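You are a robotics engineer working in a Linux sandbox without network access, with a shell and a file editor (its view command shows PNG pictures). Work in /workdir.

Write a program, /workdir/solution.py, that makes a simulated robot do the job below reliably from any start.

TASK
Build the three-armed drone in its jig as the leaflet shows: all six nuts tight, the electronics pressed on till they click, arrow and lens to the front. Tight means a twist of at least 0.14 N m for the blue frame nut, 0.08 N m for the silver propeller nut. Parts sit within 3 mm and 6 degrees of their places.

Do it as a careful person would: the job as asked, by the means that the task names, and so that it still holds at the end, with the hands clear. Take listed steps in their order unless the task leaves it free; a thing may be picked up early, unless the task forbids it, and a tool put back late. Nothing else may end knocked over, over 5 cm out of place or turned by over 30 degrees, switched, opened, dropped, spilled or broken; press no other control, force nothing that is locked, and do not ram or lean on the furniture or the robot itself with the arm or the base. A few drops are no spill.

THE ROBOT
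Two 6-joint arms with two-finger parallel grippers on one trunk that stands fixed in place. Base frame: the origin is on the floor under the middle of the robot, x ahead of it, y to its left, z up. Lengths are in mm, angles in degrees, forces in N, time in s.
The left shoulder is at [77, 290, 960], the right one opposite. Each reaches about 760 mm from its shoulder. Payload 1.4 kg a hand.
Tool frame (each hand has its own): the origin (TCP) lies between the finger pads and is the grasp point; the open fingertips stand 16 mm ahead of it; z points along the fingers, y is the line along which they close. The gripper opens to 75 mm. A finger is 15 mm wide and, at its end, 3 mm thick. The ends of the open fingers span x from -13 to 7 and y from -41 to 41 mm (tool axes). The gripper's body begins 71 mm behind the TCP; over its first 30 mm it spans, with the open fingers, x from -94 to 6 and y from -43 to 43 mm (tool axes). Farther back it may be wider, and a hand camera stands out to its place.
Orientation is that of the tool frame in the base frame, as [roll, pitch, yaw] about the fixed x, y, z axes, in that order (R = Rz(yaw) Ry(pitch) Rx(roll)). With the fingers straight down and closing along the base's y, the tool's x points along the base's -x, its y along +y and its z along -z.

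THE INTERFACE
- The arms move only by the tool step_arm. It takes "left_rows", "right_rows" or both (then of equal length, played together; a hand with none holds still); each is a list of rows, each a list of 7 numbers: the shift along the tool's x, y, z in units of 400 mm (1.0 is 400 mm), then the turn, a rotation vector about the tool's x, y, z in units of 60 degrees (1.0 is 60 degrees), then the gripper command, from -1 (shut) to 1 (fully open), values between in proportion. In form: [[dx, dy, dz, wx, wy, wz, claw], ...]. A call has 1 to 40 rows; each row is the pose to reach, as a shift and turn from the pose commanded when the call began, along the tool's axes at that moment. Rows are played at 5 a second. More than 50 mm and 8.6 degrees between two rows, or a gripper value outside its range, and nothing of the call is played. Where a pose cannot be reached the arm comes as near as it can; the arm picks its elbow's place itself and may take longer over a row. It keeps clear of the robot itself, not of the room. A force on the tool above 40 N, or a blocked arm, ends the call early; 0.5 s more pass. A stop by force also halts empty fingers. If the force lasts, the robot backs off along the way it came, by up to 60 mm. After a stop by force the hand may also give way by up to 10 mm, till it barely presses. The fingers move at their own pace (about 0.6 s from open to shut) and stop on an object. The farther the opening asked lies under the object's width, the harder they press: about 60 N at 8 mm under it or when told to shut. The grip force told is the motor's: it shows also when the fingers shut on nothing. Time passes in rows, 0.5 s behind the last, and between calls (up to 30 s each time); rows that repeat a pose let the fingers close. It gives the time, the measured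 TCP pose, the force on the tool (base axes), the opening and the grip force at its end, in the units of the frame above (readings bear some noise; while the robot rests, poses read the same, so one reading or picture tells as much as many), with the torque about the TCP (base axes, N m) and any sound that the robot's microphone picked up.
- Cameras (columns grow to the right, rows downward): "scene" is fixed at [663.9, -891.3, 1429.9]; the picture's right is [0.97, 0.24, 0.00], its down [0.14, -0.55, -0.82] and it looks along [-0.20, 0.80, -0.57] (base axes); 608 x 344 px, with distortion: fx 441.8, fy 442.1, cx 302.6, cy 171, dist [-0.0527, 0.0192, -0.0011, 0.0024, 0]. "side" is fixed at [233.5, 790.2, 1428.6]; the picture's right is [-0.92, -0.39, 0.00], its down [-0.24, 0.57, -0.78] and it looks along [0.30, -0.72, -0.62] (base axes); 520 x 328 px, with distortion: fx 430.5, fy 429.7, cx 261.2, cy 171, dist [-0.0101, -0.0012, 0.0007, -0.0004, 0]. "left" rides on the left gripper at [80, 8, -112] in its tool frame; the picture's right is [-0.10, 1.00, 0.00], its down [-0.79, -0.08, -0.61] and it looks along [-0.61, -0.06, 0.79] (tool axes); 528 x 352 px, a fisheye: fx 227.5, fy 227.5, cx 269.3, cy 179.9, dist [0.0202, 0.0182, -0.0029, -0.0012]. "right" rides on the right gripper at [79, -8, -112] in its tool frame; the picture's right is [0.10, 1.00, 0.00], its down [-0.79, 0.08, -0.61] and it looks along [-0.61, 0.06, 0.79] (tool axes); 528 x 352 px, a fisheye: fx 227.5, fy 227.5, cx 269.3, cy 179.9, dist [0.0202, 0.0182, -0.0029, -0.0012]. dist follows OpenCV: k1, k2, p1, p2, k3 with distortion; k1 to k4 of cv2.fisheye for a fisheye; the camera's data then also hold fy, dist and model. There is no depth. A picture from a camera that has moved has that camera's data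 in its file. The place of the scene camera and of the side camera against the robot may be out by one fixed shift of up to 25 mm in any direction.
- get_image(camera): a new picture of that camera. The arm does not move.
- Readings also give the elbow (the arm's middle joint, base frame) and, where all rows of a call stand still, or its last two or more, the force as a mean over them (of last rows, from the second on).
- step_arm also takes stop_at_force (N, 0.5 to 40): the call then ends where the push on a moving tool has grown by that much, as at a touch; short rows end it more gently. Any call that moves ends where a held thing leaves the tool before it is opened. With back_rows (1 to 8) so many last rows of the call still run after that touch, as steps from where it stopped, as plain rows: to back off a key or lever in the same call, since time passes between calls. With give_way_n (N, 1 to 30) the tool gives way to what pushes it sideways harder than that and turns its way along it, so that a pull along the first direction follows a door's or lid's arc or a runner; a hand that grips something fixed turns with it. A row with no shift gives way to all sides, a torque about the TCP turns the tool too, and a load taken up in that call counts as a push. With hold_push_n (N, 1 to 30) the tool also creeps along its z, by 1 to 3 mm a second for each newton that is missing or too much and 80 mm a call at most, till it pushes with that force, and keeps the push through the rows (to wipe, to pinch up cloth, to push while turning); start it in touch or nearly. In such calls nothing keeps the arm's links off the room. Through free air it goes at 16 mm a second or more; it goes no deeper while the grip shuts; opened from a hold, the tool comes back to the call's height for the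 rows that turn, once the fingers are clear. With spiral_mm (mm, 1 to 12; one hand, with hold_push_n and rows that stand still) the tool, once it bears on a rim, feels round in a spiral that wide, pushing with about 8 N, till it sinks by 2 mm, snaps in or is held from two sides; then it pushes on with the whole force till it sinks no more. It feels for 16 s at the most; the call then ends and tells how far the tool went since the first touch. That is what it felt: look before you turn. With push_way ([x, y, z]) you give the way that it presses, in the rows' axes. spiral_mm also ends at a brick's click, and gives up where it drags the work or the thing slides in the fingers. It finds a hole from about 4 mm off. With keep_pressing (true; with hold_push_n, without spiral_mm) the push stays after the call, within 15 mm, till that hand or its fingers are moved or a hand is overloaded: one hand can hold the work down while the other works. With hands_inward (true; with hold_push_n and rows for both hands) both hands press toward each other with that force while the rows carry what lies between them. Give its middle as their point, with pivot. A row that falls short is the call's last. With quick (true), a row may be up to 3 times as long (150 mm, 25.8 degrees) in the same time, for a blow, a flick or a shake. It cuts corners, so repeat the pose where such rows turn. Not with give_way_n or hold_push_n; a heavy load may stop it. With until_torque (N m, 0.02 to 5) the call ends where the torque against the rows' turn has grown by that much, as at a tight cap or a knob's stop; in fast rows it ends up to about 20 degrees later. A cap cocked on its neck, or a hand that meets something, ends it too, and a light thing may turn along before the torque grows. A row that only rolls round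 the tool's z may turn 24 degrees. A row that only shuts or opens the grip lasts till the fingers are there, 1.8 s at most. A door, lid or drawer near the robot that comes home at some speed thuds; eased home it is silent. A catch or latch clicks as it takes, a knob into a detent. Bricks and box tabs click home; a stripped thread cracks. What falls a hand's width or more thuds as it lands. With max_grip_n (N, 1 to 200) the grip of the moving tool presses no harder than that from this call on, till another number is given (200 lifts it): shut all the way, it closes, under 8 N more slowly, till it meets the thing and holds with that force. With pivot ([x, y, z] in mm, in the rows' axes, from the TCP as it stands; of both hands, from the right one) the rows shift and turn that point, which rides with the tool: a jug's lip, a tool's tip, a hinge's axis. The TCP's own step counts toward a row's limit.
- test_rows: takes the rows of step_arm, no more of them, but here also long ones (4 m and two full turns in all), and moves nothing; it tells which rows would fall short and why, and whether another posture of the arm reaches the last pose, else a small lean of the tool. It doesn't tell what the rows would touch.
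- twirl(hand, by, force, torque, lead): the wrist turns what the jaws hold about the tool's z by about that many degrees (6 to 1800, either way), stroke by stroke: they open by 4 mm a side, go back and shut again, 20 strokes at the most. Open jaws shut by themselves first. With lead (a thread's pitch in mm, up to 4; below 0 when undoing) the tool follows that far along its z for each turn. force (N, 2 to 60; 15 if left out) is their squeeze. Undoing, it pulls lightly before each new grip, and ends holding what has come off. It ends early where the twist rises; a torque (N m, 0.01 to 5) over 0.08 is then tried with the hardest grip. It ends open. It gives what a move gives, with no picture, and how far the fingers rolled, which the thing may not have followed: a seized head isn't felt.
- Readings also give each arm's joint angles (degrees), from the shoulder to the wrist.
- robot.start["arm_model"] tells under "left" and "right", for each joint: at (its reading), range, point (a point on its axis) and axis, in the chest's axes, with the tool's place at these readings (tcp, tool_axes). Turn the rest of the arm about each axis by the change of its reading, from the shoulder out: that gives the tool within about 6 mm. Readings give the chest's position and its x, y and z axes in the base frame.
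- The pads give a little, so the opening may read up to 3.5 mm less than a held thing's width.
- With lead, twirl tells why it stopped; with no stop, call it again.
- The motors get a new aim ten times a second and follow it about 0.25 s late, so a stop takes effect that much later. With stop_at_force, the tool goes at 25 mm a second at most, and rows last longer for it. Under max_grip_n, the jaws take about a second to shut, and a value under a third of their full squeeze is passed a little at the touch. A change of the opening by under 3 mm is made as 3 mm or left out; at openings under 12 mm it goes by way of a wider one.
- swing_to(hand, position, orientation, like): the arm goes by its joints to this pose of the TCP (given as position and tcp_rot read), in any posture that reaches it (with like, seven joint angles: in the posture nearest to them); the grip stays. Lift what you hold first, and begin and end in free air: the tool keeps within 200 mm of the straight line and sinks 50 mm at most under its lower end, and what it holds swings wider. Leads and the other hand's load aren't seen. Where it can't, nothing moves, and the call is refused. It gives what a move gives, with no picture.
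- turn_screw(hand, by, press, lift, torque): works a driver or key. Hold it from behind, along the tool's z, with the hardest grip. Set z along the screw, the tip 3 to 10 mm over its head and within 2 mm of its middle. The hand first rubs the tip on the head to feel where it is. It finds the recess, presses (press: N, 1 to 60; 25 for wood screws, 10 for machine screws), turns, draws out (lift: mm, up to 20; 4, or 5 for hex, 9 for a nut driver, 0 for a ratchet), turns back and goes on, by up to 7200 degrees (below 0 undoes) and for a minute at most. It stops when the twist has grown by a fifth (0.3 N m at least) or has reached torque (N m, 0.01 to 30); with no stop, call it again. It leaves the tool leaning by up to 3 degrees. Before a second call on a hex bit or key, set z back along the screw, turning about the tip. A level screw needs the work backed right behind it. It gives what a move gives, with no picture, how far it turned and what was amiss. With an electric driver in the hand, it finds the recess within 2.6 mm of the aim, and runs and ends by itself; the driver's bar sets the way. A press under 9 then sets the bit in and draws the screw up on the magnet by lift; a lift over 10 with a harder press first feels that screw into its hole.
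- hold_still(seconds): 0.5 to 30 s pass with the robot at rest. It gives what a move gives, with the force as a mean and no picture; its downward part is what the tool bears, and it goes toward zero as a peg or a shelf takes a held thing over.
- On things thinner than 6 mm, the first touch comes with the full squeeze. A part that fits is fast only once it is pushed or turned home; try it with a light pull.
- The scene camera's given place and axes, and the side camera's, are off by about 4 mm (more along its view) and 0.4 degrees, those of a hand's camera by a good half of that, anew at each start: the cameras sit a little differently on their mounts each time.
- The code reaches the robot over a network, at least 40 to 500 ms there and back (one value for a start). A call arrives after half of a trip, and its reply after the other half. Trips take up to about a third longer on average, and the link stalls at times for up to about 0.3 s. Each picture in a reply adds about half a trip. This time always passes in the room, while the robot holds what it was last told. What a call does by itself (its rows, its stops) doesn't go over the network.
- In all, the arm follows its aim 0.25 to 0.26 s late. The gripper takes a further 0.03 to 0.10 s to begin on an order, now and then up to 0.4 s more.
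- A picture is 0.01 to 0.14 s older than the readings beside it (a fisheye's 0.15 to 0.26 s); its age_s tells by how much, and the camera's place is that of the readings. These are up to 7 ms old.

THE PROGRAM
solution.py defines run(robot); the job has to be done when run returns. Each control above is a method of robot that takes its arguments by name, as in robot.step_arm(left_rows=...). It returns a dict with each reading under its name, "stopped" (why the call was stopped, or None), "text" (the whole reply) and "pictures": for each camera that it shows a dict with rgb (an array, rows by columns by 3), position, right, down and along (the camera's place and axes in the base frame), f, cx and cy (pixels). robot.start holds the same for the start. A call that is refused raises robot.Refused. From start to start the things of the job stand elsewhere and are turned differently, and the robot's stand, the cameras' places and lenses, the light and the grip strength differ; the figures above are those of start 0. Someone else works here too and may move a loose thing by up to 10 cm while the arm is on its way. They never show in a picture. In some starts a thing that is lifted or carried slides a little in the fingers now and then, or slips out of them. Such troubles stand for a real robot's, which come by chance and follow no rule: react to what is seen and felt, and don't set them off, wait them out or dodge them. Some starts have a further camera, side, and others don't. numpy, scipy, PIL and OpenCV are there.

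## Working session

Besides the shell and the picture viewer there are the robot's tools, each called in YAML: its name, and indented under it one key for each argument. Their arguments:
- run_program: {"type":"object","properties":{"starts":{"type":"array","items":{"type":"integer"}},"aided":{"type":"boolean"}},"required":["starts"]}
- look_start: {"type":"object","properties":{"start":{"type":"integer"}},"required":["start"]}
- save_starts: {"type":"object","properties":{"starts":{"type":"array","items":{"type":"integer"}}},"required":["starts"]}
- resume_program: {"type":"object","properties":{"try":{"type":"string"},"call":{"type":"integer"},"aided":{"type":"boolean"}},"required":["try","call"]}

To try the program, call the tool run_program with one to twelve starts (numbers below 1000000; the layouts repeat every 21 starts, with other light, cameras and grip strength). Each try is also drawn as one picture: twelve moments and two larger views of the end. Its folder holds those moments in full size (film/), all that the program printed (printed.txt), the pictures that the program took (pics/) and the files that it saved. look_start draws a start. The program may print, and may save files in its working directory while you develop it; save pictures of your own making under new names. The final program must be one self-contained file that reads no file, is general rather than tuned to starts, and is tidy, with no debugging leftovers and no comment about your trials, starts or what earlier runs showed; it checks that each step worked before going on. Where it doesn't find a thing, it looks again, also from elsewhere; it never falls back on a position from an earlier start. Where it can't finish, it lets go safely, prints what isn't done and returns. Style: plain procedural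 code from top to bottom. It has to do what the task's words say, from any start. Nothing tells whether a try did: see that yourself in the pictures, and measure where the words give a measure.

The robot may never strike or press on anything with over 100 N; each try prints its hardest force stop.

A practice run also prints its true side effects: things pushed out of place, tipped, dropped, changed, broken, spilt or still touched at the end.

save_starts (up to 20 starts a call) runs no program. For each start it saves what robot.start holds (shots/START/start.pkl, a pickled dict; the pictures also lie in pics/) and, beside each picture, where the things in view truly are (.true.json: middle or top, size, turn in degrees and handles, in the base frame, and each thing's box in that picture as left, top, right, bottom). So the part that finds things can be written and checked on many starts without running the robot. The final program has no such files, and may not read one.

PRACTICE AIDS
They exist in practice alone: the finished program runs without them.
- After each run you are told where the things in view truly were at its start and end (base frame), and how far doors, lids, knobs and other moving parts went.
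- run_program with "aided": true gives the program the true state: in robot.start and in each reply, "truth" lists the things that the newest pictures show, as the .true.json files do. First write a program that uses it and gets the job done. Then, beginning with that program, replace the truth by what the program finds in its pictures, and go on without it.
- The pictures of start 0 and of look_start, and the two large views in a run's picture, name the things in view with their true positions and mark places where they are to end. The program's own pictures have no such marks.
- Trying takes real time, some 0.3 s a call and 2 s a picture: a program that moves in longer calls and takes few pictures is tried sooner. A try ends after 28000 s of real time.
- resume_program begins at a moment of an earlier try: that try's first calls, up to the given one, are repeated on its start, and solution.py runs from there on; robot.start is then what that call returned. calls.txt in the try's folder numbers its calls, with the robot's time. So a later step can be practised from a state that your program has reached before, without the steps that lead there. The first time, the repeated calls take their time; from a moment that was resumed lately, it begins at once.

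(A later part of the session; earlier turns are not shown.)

```bash
cd /workdir; cat src/i_handling.py
```

```text
# ---------------------------------------------------------------- taking and putting parts

LEAD_IN = np.array([0.7, 0.5, -1.0, 0.5, 0.5, 0.7])
# How a part may have turned in the fingers (tool axes), how freely it is fitted from there, and how much better it must fit.
SLIDES = [((0, 0, 0), (0.5, 1.5, 0.5), 0.06), *[((0, y, 0), (5, 10, 3), 0.15) for y in (0, -10, 10, -20, 20)],
          *[((x, 0, z), (10, 10, 20), 0.25) for z in (0, -12, 12, -24, 24, -36, 36) for x in (0, -12, 12)]]
# Places to try round a peg, along and across the hand's heading; the cameras tell the first less well.
SEARCH = [(0, 0), (1.3, 0), (-1.3, 0), (0, 0), (2.2, 0.8), (-2.2, -0.8), (0, 1.2), (0, -1.2)]


def refit_held(job, views, part):
    """Corrects a held part's pose in the fingers, also where it has slid. Only a second view tells its distance well."""
    form, tool, axes = SHAPES[part["kind"]], views[0]["tool"], views[0]["at"][:3, :3]
    others, prior, pinch = bodies(job, near=tool[:3, 3]), tool @ part["grip"], carry(tool, [1, 0, 11])
    at, share = fit(views[:1], form, prior, [0.5, 0.5, 0.1, 1, 0.3, 0.3], others, (3, 2, 1.5), pinch, prior, axes)
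    for turn, turns, gain in SLIDES:
        if share < 0.9 * part["share"]:
            start = slide(views[0], form, about(pinch, turn=tool[:3, :3] @ turn) @ prior, 11, others)
            slid, more = fit(views[:1], form, start, [1.2, 0.7, 1.2, *turns], others, (5, 4, 3, 2, 1.5), pinch, prior, tool[:3, :3])
            if more > share + gain:
                at, share = slid, more
                say("    slid", gap(inverse(tool) @ at, inverse(tool) @ prior), share)  #DBG
    part["share"] = min(max(share, 0.55), 0.95 * part["share"] + 0.05 * share)
    if len(views) > 1:
        ray, best, views[1]["near"] = unit(pinch - views[0]["at"][:3, 3]), (0, at), views[1]["near"][:1] + views[0]["near"]
        for shift in (0, -2, 2, -4, 4):
            trial, _ = fit(views, form, pose(shift * ray) @ at, [0.4, 0.4, 2, 0.7, 0.5, 0.5], others, (3, 2, 1.5), pinch, at, axes)
            good, count = (m[0, 0] for m in adjust([(views[1], [])], [(form, trial, [freedom(pinch, np.zeros(6))])], others, (1.5,)))
            score = good * count / (count + 15) - 0.01 * abs(shift)
            best = (score, trial) if score > best[0] else best
        say("    depth", best[0], count, (best[1] - at)[:3, 3] @ ray)  #DBG
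        at = best[1] if best[0] > 0.15 else at
    part["grip"] = inverse(tool) @ at
    say("    held", gap(part["grip"], inverse(tool) @ prior), share)  #DBG


def tip_height(tool):
    return carry(tool, [[7, 0, 15], [-5, 0, 15]])[:, 2].min()


def descend(job, hand, at, height=16.0, lead=0.0, **options):
    """Comes down slowly onto a pose; with a lead, each joint turns the same way at the end, whatever its friction."""
    way = line(above(hand, at, height), at, 2.5)
    for k, share in enumerate(lead * np.clip(1 - np.arange(len(way)) / 5, 0, 1)):
        way[k] = tool_for(hand, joints_for(hand, way[k])[0] + share * LEAD_IN)
    return move(job, hand, line(wish(job, hand), way[0], 12) + way + [at], **options)


def reach_round(job, hand, part, grasp):
    """Brings the open fingers round a part, touching the mat once for its height. Gives the last view."""
    trim, drop, ground = np.array([0, 0, -2.5]), None, ground_under(job, part["at"][:3, 3])
    flat = carry(part["at"], SHAPES[part["kind"]]["a"])[:, 2].min() < MAT_TOP + 2.5 and lean(part["at"]) < 2.5
    if flat:
        ground = carry(part["at"], SHAPES[part["kind"]]["a"])[:, 2].min()
    hover, slant = 14, 1 - (part["at"] @ grasp["tool"])[2, 2] ** 2
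    for attempt in range(7):
        goal = part["at"] @ grasp["tool"]
        clear = tip_height(goal) - ground
        touch = not hover and flat and clear < (12 if drop is None else 2)
        descend(job, hand, pose(np.r_[trim[:2], -clear - 10] if touch else trim) @ above(hand, goal, hover), 26 if touch else 16)
        view = snap(job, hand)
        drop = ground - tip_height(view["tool"]) if touch else drop
        if abs(drop or 0) > 7:
            raise Setback(f"the fingers stop on something beside the {part['kind']}")
        place_view(job, view, raised(view["tool"], drop or 0))
        if in_view(job, part, view):
            part["share"] = refit(job, part, [view], [2, 2, 0.1 + slant, 0.5, 0.5, 2] if flat else [3, 3, 2, 1, 1, 2], 6)
        miss = gap(above(hand, part["at"] @ grasp["tool"], hover), view["tool"])[:3]
        say("  miss", miss, part["share"], drop, clear)  #DBG
        if part["share"] < 0.3:
            raise Setback(f"the {part['kind']} is not where it was")
        off = np.abs([miss @ np.cross(view["tool"][:3, 1], UP), miss @ view["tool"][:3, 1], miss[2] * (clear >= 2)])
        if not hover and (off < np.array([1.5 + 2.5 * slant, 1.8, 1.0]) + 0.25 * attempt).all():
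            return view
        trim = trim + (np.r_[0.6 * miss[:2], -drop] if touch else 0.6 * miss)
        hover *= off[1] > 4
    raise Setback(f"the fingers do not get round the {part['kind']}")


def take(job, hand, part, grasp, alike):
    """Picks a part up with a grasp, and from then on counts it as held with an alike one."""
    arm, before = job[hand], part["at"]
    park(job, other(hand))
    travel(job, hand, above(hand, part["at"] @ grasp["tool"], 45), min(grasp["width"] + 14, 75))
    share = part["share"] = refit(job, part, [observe(job, hand)], [6, 6, 1.5, 1, 1, 5], 14)
    say("take", part["kind"], hand, grasp["name"], share, gap(part["at"], before), part["at"][:3, 3])  #DBG
    truth(job, part["at"][:3, 3])  #DBG
    if share < 0.45 or np.linalg.norm(gap(part["at"], before)[:2]) > 12:
        raise Setback(f"the {part['kind']} is not where it was")
    seen = inverse(reach_round(job, hand, part, grasp)["tool"]) @ part["at"] @ grasp["tool"]
    for force in (6, 200) if grasp["rough"] else (200,):
        move(job, hand, [0, 0], max_grip_n=force)
    say("  width", arm["width"], gap(seen, np.eye(4)))  #DBG
    if not (0 if grasp["blade"] else 0.3 if grasp["rough"] else 0.9) * grasp["width"] - 3 < arm["width"] < grasp["width"] + 3:
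        raise Setback(f"the fingers did not close on the {part['kind']}")
    grip = pose(seen[:3, 3] * [1, 0, 1], turn_of(seen) * [0, 1, 0]) @ inverse(alike["tool"])
    # A pinched blade stands up on edge; it is rolled part of the way back when put down, so that it falls the right way up.
    grip = grip @ about(4 * UP, turn=[27 * alike["blade"], 0, 0])
    part.update(state="held", grip=grip, width=arm["width"])
    arm["held"] = part
    slide_to(job, hand, above(hand, true_pose(job, hand), 20), 5)
    if not grasp["rough"]:
        refit_held(job, [snap(job, hand)], part)


def let_go(job, hand):
    arm, part = job[hand], job[hand]["held"]
    part.update(state="loose", at=true_pose(job, hand) @ part["grip"])
    arm["held"] = None
    back_off(job, hand, 9 if arm["width"] > 1.5 else 22)


def back_off(job, hand, wider=9):
    """Stops bearing on anything, opens the fingers a little and raises them."""
    at, opening = true_pose(job, hand), min(job[hand]["width"] + wider, 75)
    move(job, hand, [at, at, opening, opening], max_grip_n=200)
    slide_to(job, hand, above(hand, at, 35), 5)


def put_down(job, hand, stage):
    """Sets the held part down on the mat, and notes that it has to be found anew."""
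    part = job[hand]["held"]
    at = stage @ inverse(part["grip"])
    park(job, other(hand))
    travel(job, hand, above(hand, at, 16))
    descend(job, hand, raised(at, -9), 20)
    say("  put down", gap(true_pose(job, hand), at), job[hand]["force"])  #DBG
    let_go(job, hand)
    forget(job, part, stage[:3, 3])


def comb(job, hand, part, tools):
    """Draws the tips of shut fingers over the ground along a way that moves a part."""
    say("COMB", part["kind"], hand, carry(inverse(part["at"]), carry(tools[0], [1, 0, 15])), lean(tools[0] @ pose(turn=[0, 180, 0])))  #DBG
    park(job, other(hand))
    travel(job, hand, above(hand, tools[0], 45), 0)
    descend(job, hand, above(hand, tools[0], 22), 14)
    view, before = observe(job, hand), part["at"]
    if refit(job, part, [view], [6, 6, 1.5, 2, 2, 5], 14) > 0.3 and np.linalg.norm(gap(part["at"], before)[:2]) < 12:
        tools = pose((gap(part["at"], before) + gap(true_pose(job, hand), view["tool"]))[:3] * [1, 1, 0]) @ tools
        descend(job, hand, raised(tools[0], -5), 26)
        say("  comb down", gap(true_pose(job, hand), tools[0]), gap(part["at"], before))  #DBG
        snap(job, hand)  #DBG
        move(job, hand, list(raised(tools, -3)))
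        say("  combed", gap(true_pose(job, hand), tools[-1]), job[hand]["force"])  #DBG
        snap(job, hand)  #DBG
    back_off(job, hand, 0)
    forget(job, part, part["at"][:3, 3])


def look_both(job, hand):
    """Pictures of a hand's camera and of the other one, fitted to the jig, the drone and what the hand holds."""
    views, part = [snap(job, hand), snap(job, other(hand))], job[hand]["held"]
    if sight(job, views) < 0.45 and sight(job, views, True) < 0.45:
        raise Setback("the drone does not look as it should")
    if part:
        refit_held(job, views, part)
    say("    drone", gap(inverse(job["jig"]) @ job["parts"][0]["at"], np.eye(4)))  #DBG
    return views


def misfit(job, hand, seat, slant=np.eye(4)):
    """Shift and turn that would bring the held part onto its seat, as the cameras show both, and the part's place."""
    part = job[hand]["held"]
    at = look_both(job, hand)[0]["tool"] @ part["grip"]
    miss = offset(part["kind"], at, slant @ raised(goal_of(seat), seat["rest"]))
    say("  misfit", job["robot"].n, miss, "F", job[hand]["force"], "lag", gap(job[hand]["read"], job[hand]["aim"])[:3], "at", carry(inverse(job["jig"]), at[:3, 3]))  #DBG
    return miss, at[:3, 3]


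def line_up(job, hand, seat, slant=np.eye(4)):
    """Holds the part right over its seat, with the other hand watching. Gives the wish that would seat it."""
    height, part = seat["entry"] + 4.5, job[hand]["held"]
    at = raised(slant @ goal_of(seat) @ inverse(part["grip"]), seat["rest"] + height - 2.5)
    travel(job, hand, above(hand, at, 22))
    watch = best_watch(job, hand, part, raised(at, -2))
    if watch is not None:
        travel(job, other(hand), watch, 75)
        say("  watch", watch[:3, 3], gap(true_pose(job, other(hand)), watch))  #DBG
    for gain in (1.0, 0.7, 0.5):
        descend(job, hand, at, 20, 1)
        miss, place = misfit(job, hand, seat, slant)
        miss[2] += height
        at = about(place, gain * miss[:3], gain * miss[3:]) @ wish(job, hand)
        if np.linalg.norm(miss[:2]) < 1.5 and np.abs(miss[2:]).max() < 1.5:
            break
    return raised(at, -height)


def onto_peg(job, hand, seat):
    """Lowers the held part onto its peg, hop by hop where it stays on the tip. Gives the last misfit."""
    home, entry, entered = line_up(job, hand, seat), seat["entry"], False
    across = unit(home[:3, 1] * [1, 1, 0])
    for along, aside in SEARCH:
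        if not entered:
            descend(job, hand, raised(home, entry - 4.5), 25, 1)
            miss, place = misfit(job, hand, seat)
        if entered or miss[2] > 2.2 - entry:
            if entered:
                slide_to(job, hand, raised(home, 12), 2.5)
            slide_to(job, hand, raised(home, -3.5), 2.5, 1)
            miss, place = misfit(job, hand, seat)
            entered = miss[2] > 12 - entry
        if is_down(seat, miss):
            break
        shift = miss[:3] * [1, 1, 0] + (along * np.cross(across, UP) + aside * across) * (not entered)
        home = about(place, 0.7 * shift, 0.7 * miss[3:] * UP) @ home
    return miss


def into_pocket(job, hand, seat, choice):
    """Dips a corner of the held part into its pocket, pushes it into the pocket's corner and levels it. Gives the misfit."""
    part, goal, (a, b), ways = job[hand]["held"], raised(goal_of(seat), seat["rest"]), POCKETS[seat["kind"]][2:], []
    points = obstacles(job)
    for x, y in itertools.product((1, -1), repeat=2):
        corner, way, turn = carry(goal, [x * a, y * b, 0]), goal[:3, :3] @ [x, y, 0], goal[:3, :3] @ np.degrees([-y / b, x / a, 0])
        tool = raised(about(corner, -1.7 * way, turn) @ goal @ inverse(part["grip"]), seat["entry"] - 2)
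        free = min(*room(tool[None], points, part["width"], part["width"])[0], 5) + reach_rating(hand, tool, 25, 3)
        ways.append((free, corner, way, turn))
    _, corner, way, turn = sorted(ways, key=lambda entry: -entry[0])[choice % 3]
    say("  corner", [round(w[0], 1) for w in ways], way)  #DBG
    descend(job, hand, raised(line_up(job, hand, seat, about(corner, -1.7 * way, turn)), seat["entry"] - 5), 25, 1)
    at, shares = true_pose(job, hand), [*np.linspace(0, 1, 8), 1]
    move(job, hand, [pushed(hand, at, corner, 2.2 * share * way - 1.2 * UP) for share in shares])
    at = true_pose(job, hand)
    move(job, hand, [pushed(hand, about(corner, turn=-share * turn) @ at, corner, (2 - 1.5 * share) * way - (1 + 3 * share) * UP)
                     for share in shares])
    return misfit(job, hand, seat)[0]


def is_down(seat, miss):
    return miss[2] > -min(3.5, 0.5 * seat["entry"]) and np.linalg.norm(miss[:2]) < 3


def insert(job, hand, seat):
    """Brings the held part down on its seat, and presses it home if it has to click."""
    clicks = job["clicks"]
    for attempt in range(5 if seat["kind"] in POCKETS else 2):
        miss = into_pocket(job, hand, seat, attempt) if seat["kind"] in POCKETS else onto_peg(job, hand, seat)
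        if seat["clicks"] and job["clicks"] == clicks and (is_down(seat, miss) or np.linalg.norm(miss[:2]) < 1.2):
            press(job, hand, seat)
            miss = miss if job["clicks"] > clicks else misfit(job, hand, seat)[0]
        if job["clicks"] > clicks or is_down(seat, miss):
            return
    raise Setback(f"the {seat['kind']} does not go onto its seat")


# ---------------------------------------------------------------- pressing parts home

def hold_down(job, hand):
    """Takes hold of a motor and bears on it, so that a push on the nose does not tip the drone."""
    points, beside = obstacles(job), true_pose(job, other(hand))[None]
    motors = [carry(part["at"], [82, 0, 18]) for part in job["built"] if part["kind"] == "arm"]
    tools = np.array([pinch_at(motor, bearing(hand, motor) + yaw, pitch)
                      for motor in motors for yaw in range(-105, 106, 15) for pitch in range(-10, 51, 10)])
    free = np.minimum(apart(hand, tools, beside), apart(hand, raised(tools, 40), beside))
    rating = reach_rating(hand, tools, 40, 8) + np.minimum(free, 50) / 5 + 5 * -tools[:, 2, 2]
    for k in np.argsort(-rating)[:np.isfinite(rating).sum()]:
        if room(np.array([raised(tools[k], height) for height in (0, 15, 30)]), points, 27, 40)[0].min() > 1.5 \
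                and route(job, hand, above(hand, tools[k], 40), 40):
            say("  hold", k // 105, free[k], rating[k])  #DBG
            travel(job, hand, above(hand, tools[k], 40), 40)
            descend(job, hand, raised(tools[k], -2), 30)
            move(job, hand, [0, 0], max_grip_n=200)
            at = true_pose(job, hand)
            if 18 < job[hand]["width"] < 28:
                move(job, hand, [pushed(hand, at, motors[k * len(motors) // len(tools)], -force * UP) for force in (*range(2, 13, 2), 12)])
            state(job, hand, "  holding")  #DBG
            return


def press(job, hand, seat):
    """Pushes straight down on a seat, harder and harder, until there is a click."""
    point, nose = goal_of(seat)[:3, 3], seat["place"][0] < -55
    if nose:
        hold_down(job, other(hand))
    at, force, played, clicks = true_pose(job, hand), 2, True, job["clicks"]
    while played and force < 30 and job["clicks"] == clicks:
        played = move(job, hand, [pushed(hand, at, point, -(force + more) * UP) for more in (1, 2, 3, 3)])
        force += 3
        say("  press", force, gap(true_pose(job, hand), at), job[hand]["force"])  #DBG
    move(job, hand, [pushed(hand, at, point, -less * UP) for less in (*range(force * played, 2, -3), 2, 2)])
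    say("  unloaded", gap(true_pose(job, hand), at), job[hand]["force"])  #DBG
    if nose and job[other(hand)]["opening"] == 0:
        back_off(job, other(hand))


def press_on_top(job, seat):
    """Presses a part that rests on its seat with the tips of shut fingers."""
    part, ways = seat["part"], []
    top, points = carry(part["at"], [0, 0, SHAPES[part["kind"]]["a"][:, 2].max()]), obstacles(job, part)
    for hand in HANDS:
        tools = np.array([tool_at(top, bearing(hand, top) + yaw, pitch) @ pose([-1 - 6 * np.tanh(pitch / 8), 0, -15])
                          for yaw in (0, -30, 30, -60, 60) for pitch in range(0, 51, 10)])
        rating = reach_rating(hand, tools, 30, 8) + np.minimum(room(tools, points, 0, 0)[0], 5) + 10 * -tools[:, 2, 2]
        ways.append((rating.max(), hand, tools[rating.argmax()]))
    _, hand, tool = max(ways, key=lambda entry: entry[0])
    say("TOP PRESS", hand)  #DBG
    park(job, other(hand))
    travel(job, hand, above(hand, tool, 30), 0)
    descend(job, hand, raised(tool, 8), 20, 1)
    miss = gap(tool, observe(job, hand)["tool"])[:3] * [1, 1, 0]
    descend(job, hand, pose(miss - 5 * UP) @ tool, 28, 1)
    press(job, hand, seat)
    slide_to(job, hand, above(hand, true_pose(job, hand), 35), 5)


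# ---------------------------------------------------------------- tightening nuts

def best_stroke(job, part, place):
    """The hand and the tool poses, 5 degrees apart, of the longest clockwise stroke round a nut."""
    level = [dict(p, at=goal_of(p["seat"])) if p["kind"] == "plate" else p for p in job["parts"] if p is not part]
    points, best = obstacles(dict(job, parts=level)), (-np.inf, None, None)
    points = points[np.linalg.norm(points - place, axis=1) < 220]
    for hand in HANDS:
        for pitch in range(0, 56, 5):
            tools = np.array([pinch_at(place + 8.5 * UP, bearing(hand, place) + yaw, pitch) for yaw in range(150, -151, -5)])
            usable = np.minimum(ease(hand, tools), ease(hand, raised(tools, 12)) + 4) > 10
            usable[usable] = np.min(room(tools[usable], points, 15, 27), 0) > 1.5
            for first, last in np.flatnonzero(np.diff(np.r_[0, usable, 0])).reshape(-1, 2):
                count = min(last - first, 39)
                first = np.clip(11, first, last - count)
                if count > 5 and count - pitch / 5 > best[0]:
                    best = (count - pitch / 5, hand, tools[first:first + count])
    return best[1:]


def tighten(job, seat, part):
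    """Runs a nut down stroke by stroke, and slowly at the end, until it stands against the twist asked for."""
    place = goal_of(seat)[:3, 3]
    hand, stroke = best_stroke(job, part, place)
    if hand is None:
        raise Setback(f"no room to turn the {part['kind']}")
    say("stroke", hand, len(stroke) * 5, lean(stroke[0] @ pose(turn=[0, 180, 0])))  #DBG
    park(job, other(hand))
    travel(job, hand, above(hand, stroke[0], 30), 27)
    view = observe(job, hand)
    stroke = pose(goal_of(seat)[:3, 3] - place - gap(view["tool"], true_pose(job, hand))[:3] / 2) @ stroke
    marks = np.linspace(0, len(stroke) - 1, len(stroke) // 4 + 2).round().astype(int)
    descend(job, hand, raised(stroke[0], -1), 25)
    say("  at nut", gap(true_pose(job, hand), stroke[0]))  #DBG
    arm, turned, k, twists, played = job[hand], 0, 0, [0], True
    while min(twists[-2:]) < seat["twist"]:
        if k >= len(stroke) - 2:
            move(job, hand, [27, *stroke[marks[-2::-1]]], quick=True)
            k = 0
        if played and max(twists[-2:]) < 0.5 * seat["twist"]:
            played = move(job, hand, [0] * int(k == 0) + list(stroke[marks[marks > k]]), quick=True, max_grip_n=seat["squeeze"],
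                          until_torque=0.6 * seat["twist"])
        else:
            played = move(job, hand, [0] * int(k == 0) + list(stroke[k + 1:k + 3]), max_grip_n=seat["squeeze"])
        reached = max(np.argmin([np.linalg.norm(gap(at, wish(job, hand))[3:]) for at in stroke]), k + 1)
        turned, k = turned + 5 * (reached - k), reached
        twists.append(arm["torque"][2])
        say("  stroke", turned, k, "w", arm["width"], "T", arm["torque"], "F", arm["force"], gap(true_pose(job, hand), stroke[k]))  #DBG
        if arm["width"] < 10 or turned > 14 * 360:
            raise Setback(f"the {part['kind']} does not get tight")
    back_off(job, hand)
    return hand
```

```bash
cd /workdir; cat src/j_survey.py src/k_build.py
```

```text
# ---------------------------------------------------------------- looking round

def begin(robot):
    """The job's record: the hands, the model of their errors, and the parts found so far."""
    job = dict(robot=robot, clicks=0, jig=None, parts=[], lost=[], clutter=np.zeros((0, 3)), model=np.r_[0, 0, 0, ERRORS, ERRORS],
               doubt=np.diag(np.r_[30, 30, 8, ERRORS_SPREAD, ERRORS_SPREAD] ** 2), left={}, right={})
    take_readings(job, robot.start)
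    for hand in HANDS:
        picture = robot.start["pictures"][hand]
        job[hand].update(aim=job[hand]["read"], opening=75.0, held=None, mount=find_mount(job, hand, picture), lens=make_view(picture))
        level = tool_at(SHOULDER[hand] + [390, 0, -110])
        learn(job, lambda model: (level, true_pose(job, hand, level, model)), np.diag([2, 2, 1, 1e4, 1e4, 1e4]))
    return job


def nearer_hand(point):
    return HANDS[bool(point[1] < 0)]


def look_at(job, hand, point, distance=270, twist=0, pitch=-5):
    """Takes a hand to where its camera shows a point clear of the fingers, about as asked, and takes a picture."""
    asked = [(d, slant, t, p) for d in range(distance, 560, 25) for slant in (10, 18, 25) for t in (twist, twist / 2, 0)
             for p in range(-20, 46, 5)]
    asked.sort(key=lambda a: (a[0] - distance) / 4 + abs(a[1] - 14) + abs(a[2] - twist) + abs(a[3] - pitch))
    for d, slant, t, p in asked:
        at = tool_at(point, bearing(hand, point) + t, p) @ pose(
            [d * np.sin(np.radians(slant)) - 80, 0, 112 - d * np.cos(np.radians(slant))])
        if at[2, 3] > MAT_TOP + 115 and ease(hand, at) > 10:
            break
    park(job, other(hand))
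    travel(job, hand, at, 75)
    return snap(job, hand)


def set_jig(job, at):
    seat = dict(base=dict(at=at), place=(0, 0, 0), yaw=0)
    job.update(jig=at, parts=[dict(kind="lower plate", state="fitted", at=at, seat=seat, play=[1.5, 1.5, 0.3, 0.6, 0.6, 1.2])])


def spot_jig(job, point):
    """Looks at a point; tells the jig's likeliest pose in that picture and the share of its edges found there."""
    stand = merged([(SHAPES["jig"], np.eye(4)), (SHAPES["lower plate"], np.eye(4))])
    view, best = look_at(job, nearer_hand(point), [*point, MAT_TOP], 320), (0, None)
    mask_out(view, view["near"])
    for score, at in search([view], stand, np.eye(4), pose([*point, MAT_TOP + 1]), (250, 250), range(0, 360, 8), 2):
        for turn in (0, 180):
            at = at @ pose(turn=[0, 0, turn])
            share = fit([view], stand, slide(view, stand, at, 36, rolls=(-5, -2.5, 0, 2.5, 5)), [12, 12, 12, 5, 5, 5],
                        reaches=(8, 6, 4, 3, 2, 1.5), pivot=view["tool"][:3, 3], prior=at)[1]
            say("jig?", score, share, at[:3, 3], heading(at))  #DBG
            best = (share, at) if share > best[0] else best
    return best


def find_jig(job):
    """Looks for the jig from several places. Tells whether it was found."""
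    for point in ([450, 60], [450, -60], [430, 300], [430, -300], [600, 150], [600, -150], [280, 100], [280, -100]):
        share, at = spot_jig(job, point)
        if share > 0.6 and np.linalg.norm(at[:2, 3] - point) > 100:
            share, at = spot_jig(job, at[:2, 3])
        if share > 0.7:
            job["model"][:3] = at[0, 3], at[1, 3], heading(at)
            set_jig(job, at)
            return True
    return False


def survey(job, spots=((-70, 170), (-330, -165, 0, 165, 330)), **more):
    """Pictures of the whole mat and its surroundings."""
    points = [carry(job["jig"], [x, y, 0]) for k, y in enumerate(spots[1]) for x in spots[0][::(-1) ** k]]
    views = []
    for hand in HANDS:
        for point in points:
            if nearer_hand(point) == hand:
                views.append(look_at(job, hand, point, **more))
                sight(job, views[-1:])
    return views


def calibrate(job):
    """Learns the jig's place and the arms' errors from pictures of the jig, taken in different postures."""
    views = []
    for hand in HANDS:
        for k, (distance, twist, pitch) in enumerate(((270, 0, 0), (240, 75, -5), (240, -75, -5), (240, 0, 40))):
            views.append(look_at(job, hand, carry(job["jig"], [20, 0, 0]), distance, twist, pitch))
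            sight(job, views[-1:], wide=k < 3)
            set_jig(job, jig_pose(job["model"]))
    job["doubt"][:3], job["doubt"][:, :3] = 0, 0
    for view in views:
        if view["seen"] is not None:
            place_view(job, view, job["jig"] @ view["seen"])
    return [view for view in views if view["seen"] is not None]


def table_area(job):
    return job["jig"] @ pose([52, 0, -1]), (240, 430)


def find_clutter(job, views):
    """Notes where wood lies on the mat that is not the jig: the plate's rest."""
    area = job["jig"] @ pose([*MAT_MIDDLE, 7])
    wood = cv2.morphologyEx(colour_map(views, "wood", area, MAT_HALF - 8), cv2.MORPH_OPEN, np.ones((2, 2)))
    job["clutter"] = carry(area, level_grid(MAT_HALF - 8)[wood > 0.5])


def look_for(job, point, **more):
    """Looks for the missing parts round a point, from one place and, while they are missing or doubtful, from others."""
    views, known = [], len(job["parts"])
    for twist in (0, 50, -50):
        job["parts"][known:] = [part for part in job["parts"][known:] if not doubtful(part)]
        if any(missing(job, kind) for kind in KIT):
            views.append(look_at(job, nearer_hand(point), [*point[:2], MAT_TOP], twist=twist, **more))
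            sight(job, views[-1:])
            find_parts(job, views, pose([*point[:2], MAT_TOP]), (160, 160))


def look_again(job, wanted):
    """Looks for lost parts where they were last and then, as long as one is wanted, everywhere."""
    while job["lost"]:
        look_for(job, job["lost"].pop(), distance=240)
    for spots, twist in ((((-70, 170), (-330, -165, 0, 165, 330)), 30), (((-120, 40, 200), (-370, -220, -70, 70, 220, 370)), -30)):
        if wanted():
            find_parts(job, survey(job, spots, distance=230, twist=twist), *table_area(job))


def loose(job, kind):
    return [part for part in job["parts"] if upright(part["kind"]) == kind and part["state"] == "loose"]


# ---------------------------------------------------------------- the leaflet's steps
# A seat: the kind of part, which earlier part bears it (0 is the lower plate) and its place and heading there,
# how high over that the part rests until it is pressed or turned home, and how much higher it first meets the seat.

TIGHT = [0.3, 0.3, 0.4, 0.3, 0.3, 0.3]


def seat_for(kind, on, place, yaw=0, rest=0.0, entry=0.0, play=TIGHT, clicks=False, **more):
    return dict(kind=kind, on=on, place=place, yaw=yaw, rest=rest, entry=entry, play=play, clicks=clicks, part=None, **more)


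def leaflet(base):
    seats = [
        *[seat_for("arm", 0, (*stud, 30.7), yaw, entry=24, play=TIGHT[:5] + [2]) for stud, yaw in zip(STUDS, (90, -90, 0))],
        seat_for("plate", 0, (0, 0, 40), entry=14.5, play=[0.4, 0.4, 1.5, 0.5, 10, 0.5]),
        *[seat_for("frame nut", 0, (*stud, 42.5), rest=5.5, entry=6.3, play=[0.3, 0.3, 10, 1, 1, 1], over=4, squeeze=200, twist=0.24) for stud in STUDS],
        *[seat_for(kind, 4, (*POCKETS[kind][:2], 3), rest=1.5, entry=4, clicks=True) for kind in ("battery", "controller", "camera", "receiver")],
        seat_for("antenna", 4, (-78, -21, 6.5), rest=2, entry=7, clicks=True),
        seat_for("GPS", 4, (38, -19, 27.7), rest=1.2, entry=6.7, clicks=True),
        *[seat_for("propeller", on, (82, 0, 26.3), 90, entry=19, play=[0.4, 0.4, 0.5, 1, 1, 360]) for on in (1, 2, 3)],
        *[seat_for("propeller nut", on, (82, 0, 34.3), rest=5, entry=5, play=[0.3, 0.3, 10, 1, 1, 1], over=13 + on, squeeze=22, twist=0.15) for on in (1, 2, 3)]]
    for seat in seats:
        seat["base"] = dict(at=goal_of(seats[seat["on"] - 1])) if seat["on"] else base
    return seats


def last_seat(job, kind):
    return [seat for seat in job["seats"] if seat["kind"] == upright(kind)][-1]


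def pick(job, part, way):
    """Picks a part up as a carry says."""
    say("PLAN", part["kind"], way[3], way[0], way[4][2, 3] > 760, way[1]["name"], way[4][:2, 3])  #DBG
    job["target"] = part
    take(job, way[3], part, *way[1:3])


def restage(job, part, way):
    pick(job, part, way)
    put_down(job, *way[3:])
    job["target"] = None


def free_up(job, part):
    """If a part is hard to pick up, moves a neighbour that bars the way, or combs the part. Tells whether it did."""
    kind, at, rating = part["kind"], part["at"], access(job, part)
    if rating > -22:
        return False
    near = [p for p in job["parts"] if p["state"] == "loose" and 0 < np.linalg.norm(gap(p["at"], at)[:3]) < 230]
    alone = best_way(kind, at, [at], obstacles(job, part, *near), False)
    if alone and alone[0] > rating + 8:
        neighbour = min(near, key=lambda p: room_rating(kind, alone[1], at, carry(p["at"], skin(SHAPES[p["kind"]])), 12))
        way = best_stage(job, neighbour, last_seat(job, neighbour["kind"]))[0]
        if way:
            restage(job, neighbour, way)
            return True
    hand, tools = best_comb(job, part, rating + 6) if kind == "propeller" or rating == -np.inf else (None, None)
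    if hand:
        comb(job, hand, part, tools)
    return hand is not None


def set_up(job, part):
    """Rights a tipped part, or takes a step toward that. Tells whether it did."""
    way = best_righting(job, part)
    if way is None and free_up(job, part):
        return True
    way = way or best_stage(job, part, last_seat(job, part["kind"]))[0]
    if way:
        restage(job, part, way)
    return way is not None


def bring_nearer(job):
    """Deals with one part that is tipped or would be hard to pick up when its turn has come. Tells whether there was one."""
    if any(set_up(job, part) for part in job["parts"] if part["state"] == "loose" and part["kind"] not in KIT):
        return True
    rated = [(access(by_then(job, last_seat(job, p["kind"])), p), p) for p in job["parts"] if p["state"] == "loose" and p["kind"] in KIT]
    for later, part in sorted(rated, key=lambda entry: entry[0]):
        if later < -22 or later < min(access(job, part) - 4, -8):
            say("HARD", part["kind"], later, access(job, part), part["at"][:2, 3])  #DBG
            if free_up(job, part):
                return True
            way = best_stage(job, part, last_seat(job, part["kind"]))[0]
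            if way:
                restage(job, part, way)
                return True
    return False


def make_room(job):
    """Finds all parts, and brings the awkward ones nearer while the drone is not yet in the way."""
    wanted = sum(KIT.values())
    for part in filter(doubtful, job["parts"][1:]):
        forget(job, part, part["at"][:3, 3])
    for _ in range(16):
        try:
            recover(job)
            look_again(job, lambda: len(job["parts"]) - 1 < wanted)
            wanted = len(job["parts"]) - 1
            if not bring_nearer(job):
                return
        except Setback as reason:
            print(f"Setback: {reason}.")
            say("SETBACK", reason, job["robot"].n)  #DBG


def fetch(job, seat):
    """Picks up a part for a seat, by way of a handier place if need be. Gives the hand that holds it."""
    kind = seat["kind"]
    for staged in range(8):
        look_again(job, lambda: not loose(job, kind))
        if any(set_up(job, part) for part in loose(job, kind) if part["kind"] != kind):
            continue
        parts = [part for part in loose(job, kind) if part["kind"] == kind]
        if not parts:
            raise Setback(f"no upright {kind} is to be seen")
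        astray = [part for part in parts if np.linalg.norm(gap(part["at"], goal_of(seat))[:3]) < 25]
        ways = [(best_way(kind, part["at"], goals_of(seat), obstacles(job, part)), part) for part in astray or parts]
        way, part = max(ways, key=lambda entry: entry[0][0] if entry[0] else -np.inf)
        rating, exact = way[0] if way else -np.inf, True
        for _, candidate in ways if rating < -7 and (staged == 0 or not way) else ():
            first, onward = best_stage(job, candidate, seat)
            if first and min(onward, first[0] + 8) - 4 > rating:
                way, part, rating, exact = first, candidate, min(onward, first[0] + 8) - 4, False
        if rating < -14 and staged < 3 and free_up(job, part):
            continue
        if not way:
            raise Setback(f"no way to reach the {kind}")
        if exact:
            pick(job, part, way)
            if kind == "propeller":
                seat["yaw"] = heading(inverse(seat["base"]["at"]) @ way[4] @ way[2]["tool"] @ part["grip"])
            return way[3]
        restage(job, part, way)
    raise Setback(f"the {kind} cannot be brought within easy reach")


def is_seated(job, hand, seat, part, rest):
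    """Looks, if need be from several places, whether a part sits on its seat, and notes where it is. None if it is not seen."""
    goal, best, views = raised(goal_of(seat), rest), (0, None), look_both(job, hand)
    starts = {"plate": [about([-7, 0, 0], turn=[0, tip, 0]) for tip in (0, -4.5, -9)],
              "propeller": [pose(turn=yaw * UP) for yaw in range(0, 180, 9)]}.get(part["kind"], [np.eye(4)])
    slack = [1.5, 1.5, 2, 1.5, 2.5, 8 if part["kind"] == "propeller" else 2]
    for twist in (None, 50, -50, 0):
        if twist is not None:
            views = views[-1:] + [look_at(job, hand, goal[:3, 3], 200, twist)]
            sight(job, views[-1:])
        best = max([best] + [fit_part(job, part, goal @ start, views, slack) for start in starts], key=lambda entry: entry[0])
        miss = offset(part["kind"], goal if best[1] is None else best[1], goal)
        say("CHECK", part["kind"], best[0], miss)  #DBG
        truth(job, goal[:3, 3], {"frame nut": "blue", "propeller nut": "silver", "propeller": "orange"}.get(part["kind"], part["kind"]))  #DBG
        seated = np.linalg.norm(miss[:3]) < 3 and np.abs(miss[3:]).max() < 4 + max(seat["play"][3:5])
        if best[0] > 0.4 and seated:
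            break
    part["at"] = best[1] if best[0] > 0.4 else goal
    return seated if best[0] > 0.4 else None


def press_home(job):
    """Presses the electronics again, the last one first, until as many clicks hold as there are of them."""
    seats = [seat for seat in job["seats"] if seat["clicks"] and seat["part"]]
    for seat in seats[-1:] + seats[::-1]:
        if job["clicks"] < len(seats):
            press_on_top(job, seat)
    if job["clicks"] < len(seats):
        print("Not all of the electronics were heard to click.")
    job["clicks"] = len(seats)


def fill(job, seat):
    """Puts a part on a seat, unless one is there already, and makes it fast."""
    if seat["part"] is None:
        hand = fetch(job, seat)
        part, clicks = job[hand]["held"], job["clicks"]
        dump(job, "held%d" % (len(job["built"]) - 1))  #DBG
        insert(job, hand, seat)
        let_go(job, hand)
        job["target"] = None
        if not is_seated(job, hand, seat, part, seat["rest"] * (job["clicks"] == clicks)) and job["clicks"] == clicks:
            raise Setback(f"the {part['kind']} is not on its seat")
        part.update(state="fitted", seat=seat, play=seat["play"])
        seat["part"] = part
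    if "twist" in seat:
        dump(job, "rest%d" % (len(job["built"]) - 1))  #DBG
        hand = tighten(job, seat, seat["part"])
        under = job["built"][seat["over"]]
        if under["kind"] == "plate":
            under.update(at=goal_of(under["seat"]), play=TIGHT)
        else:
            is_seated(job, hand, under["seat"], under, 0)
        if is_seated(job, hand, seat, seat["part"], 0) is False:
            raise Setback(f"the {seat['kind']} has not run all the way down")
    press_home(job)


def recover(job):
    """After a setback: sets down what is held, clears the hands, and has the part in question looked for anew."""
    for hand in HANDS:
        part = job[hand]["held"]
        if part:
            slide_to(job, hand, above(hand, true_pose(job, hand), 35), 5)
            put_down(job, hand, part["at"])
        elif true_pose(job, hand)[2, 3] < MAT_TOP + 100:
            back_off(job, hand, 9 * (job[hand]["opening"] == 0))
    if job.get("target") is not None and any(p is job["target"] for p in job["parts"]):
        forget(job, job["target"], job["target"]["at"][:3, 3])
    job["target"] = None


def assemble(job):
    """Goes through the leaflet's steps, trying each several times, as far as it gets."""
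    for seat in job["seats"][len(job["built"]) - 1:]:
        seat["base"] = job["built"][seat["on"]]
        dump(job, "seat%d" % (len(job["built"]) - 1))  #DBG
        for attempt in range(5):
            try:
                if attempt:
                    recover(job)
                fill(job, seat)
                job["built"].append(seat["part"])
                break
            except Setback as reason:
                print(f"Setback: {reason}.")
                say("SETBACK", reason, job["robot"].n)  #DBG
        else:
            return


def run(robot):
    robot = Timed(robot)  #DBG
    job = begin(robot)
    if not find_jig(job):
        print("Not done: the jig was not found.")
        return
    views = calibrate(job) + survey(job)
    find_parts(job, views, *table_area(job))
    find_clutter(job, views)
    job.update(built=job["parts"][:1], seats=leaflet(job["parts"][0]))
    make_room(job)
    assemble(job)
    left = [seat["kind"] for seat in job["seats"][len(job["built"]) - 1:]]
    recover(job)
    for hand in HANDS:
        park(job, hand)
    print("Not fitted: " + ", ".join(left) + "." if left else "The drone is built.")
    robot.report()  #DBG
```

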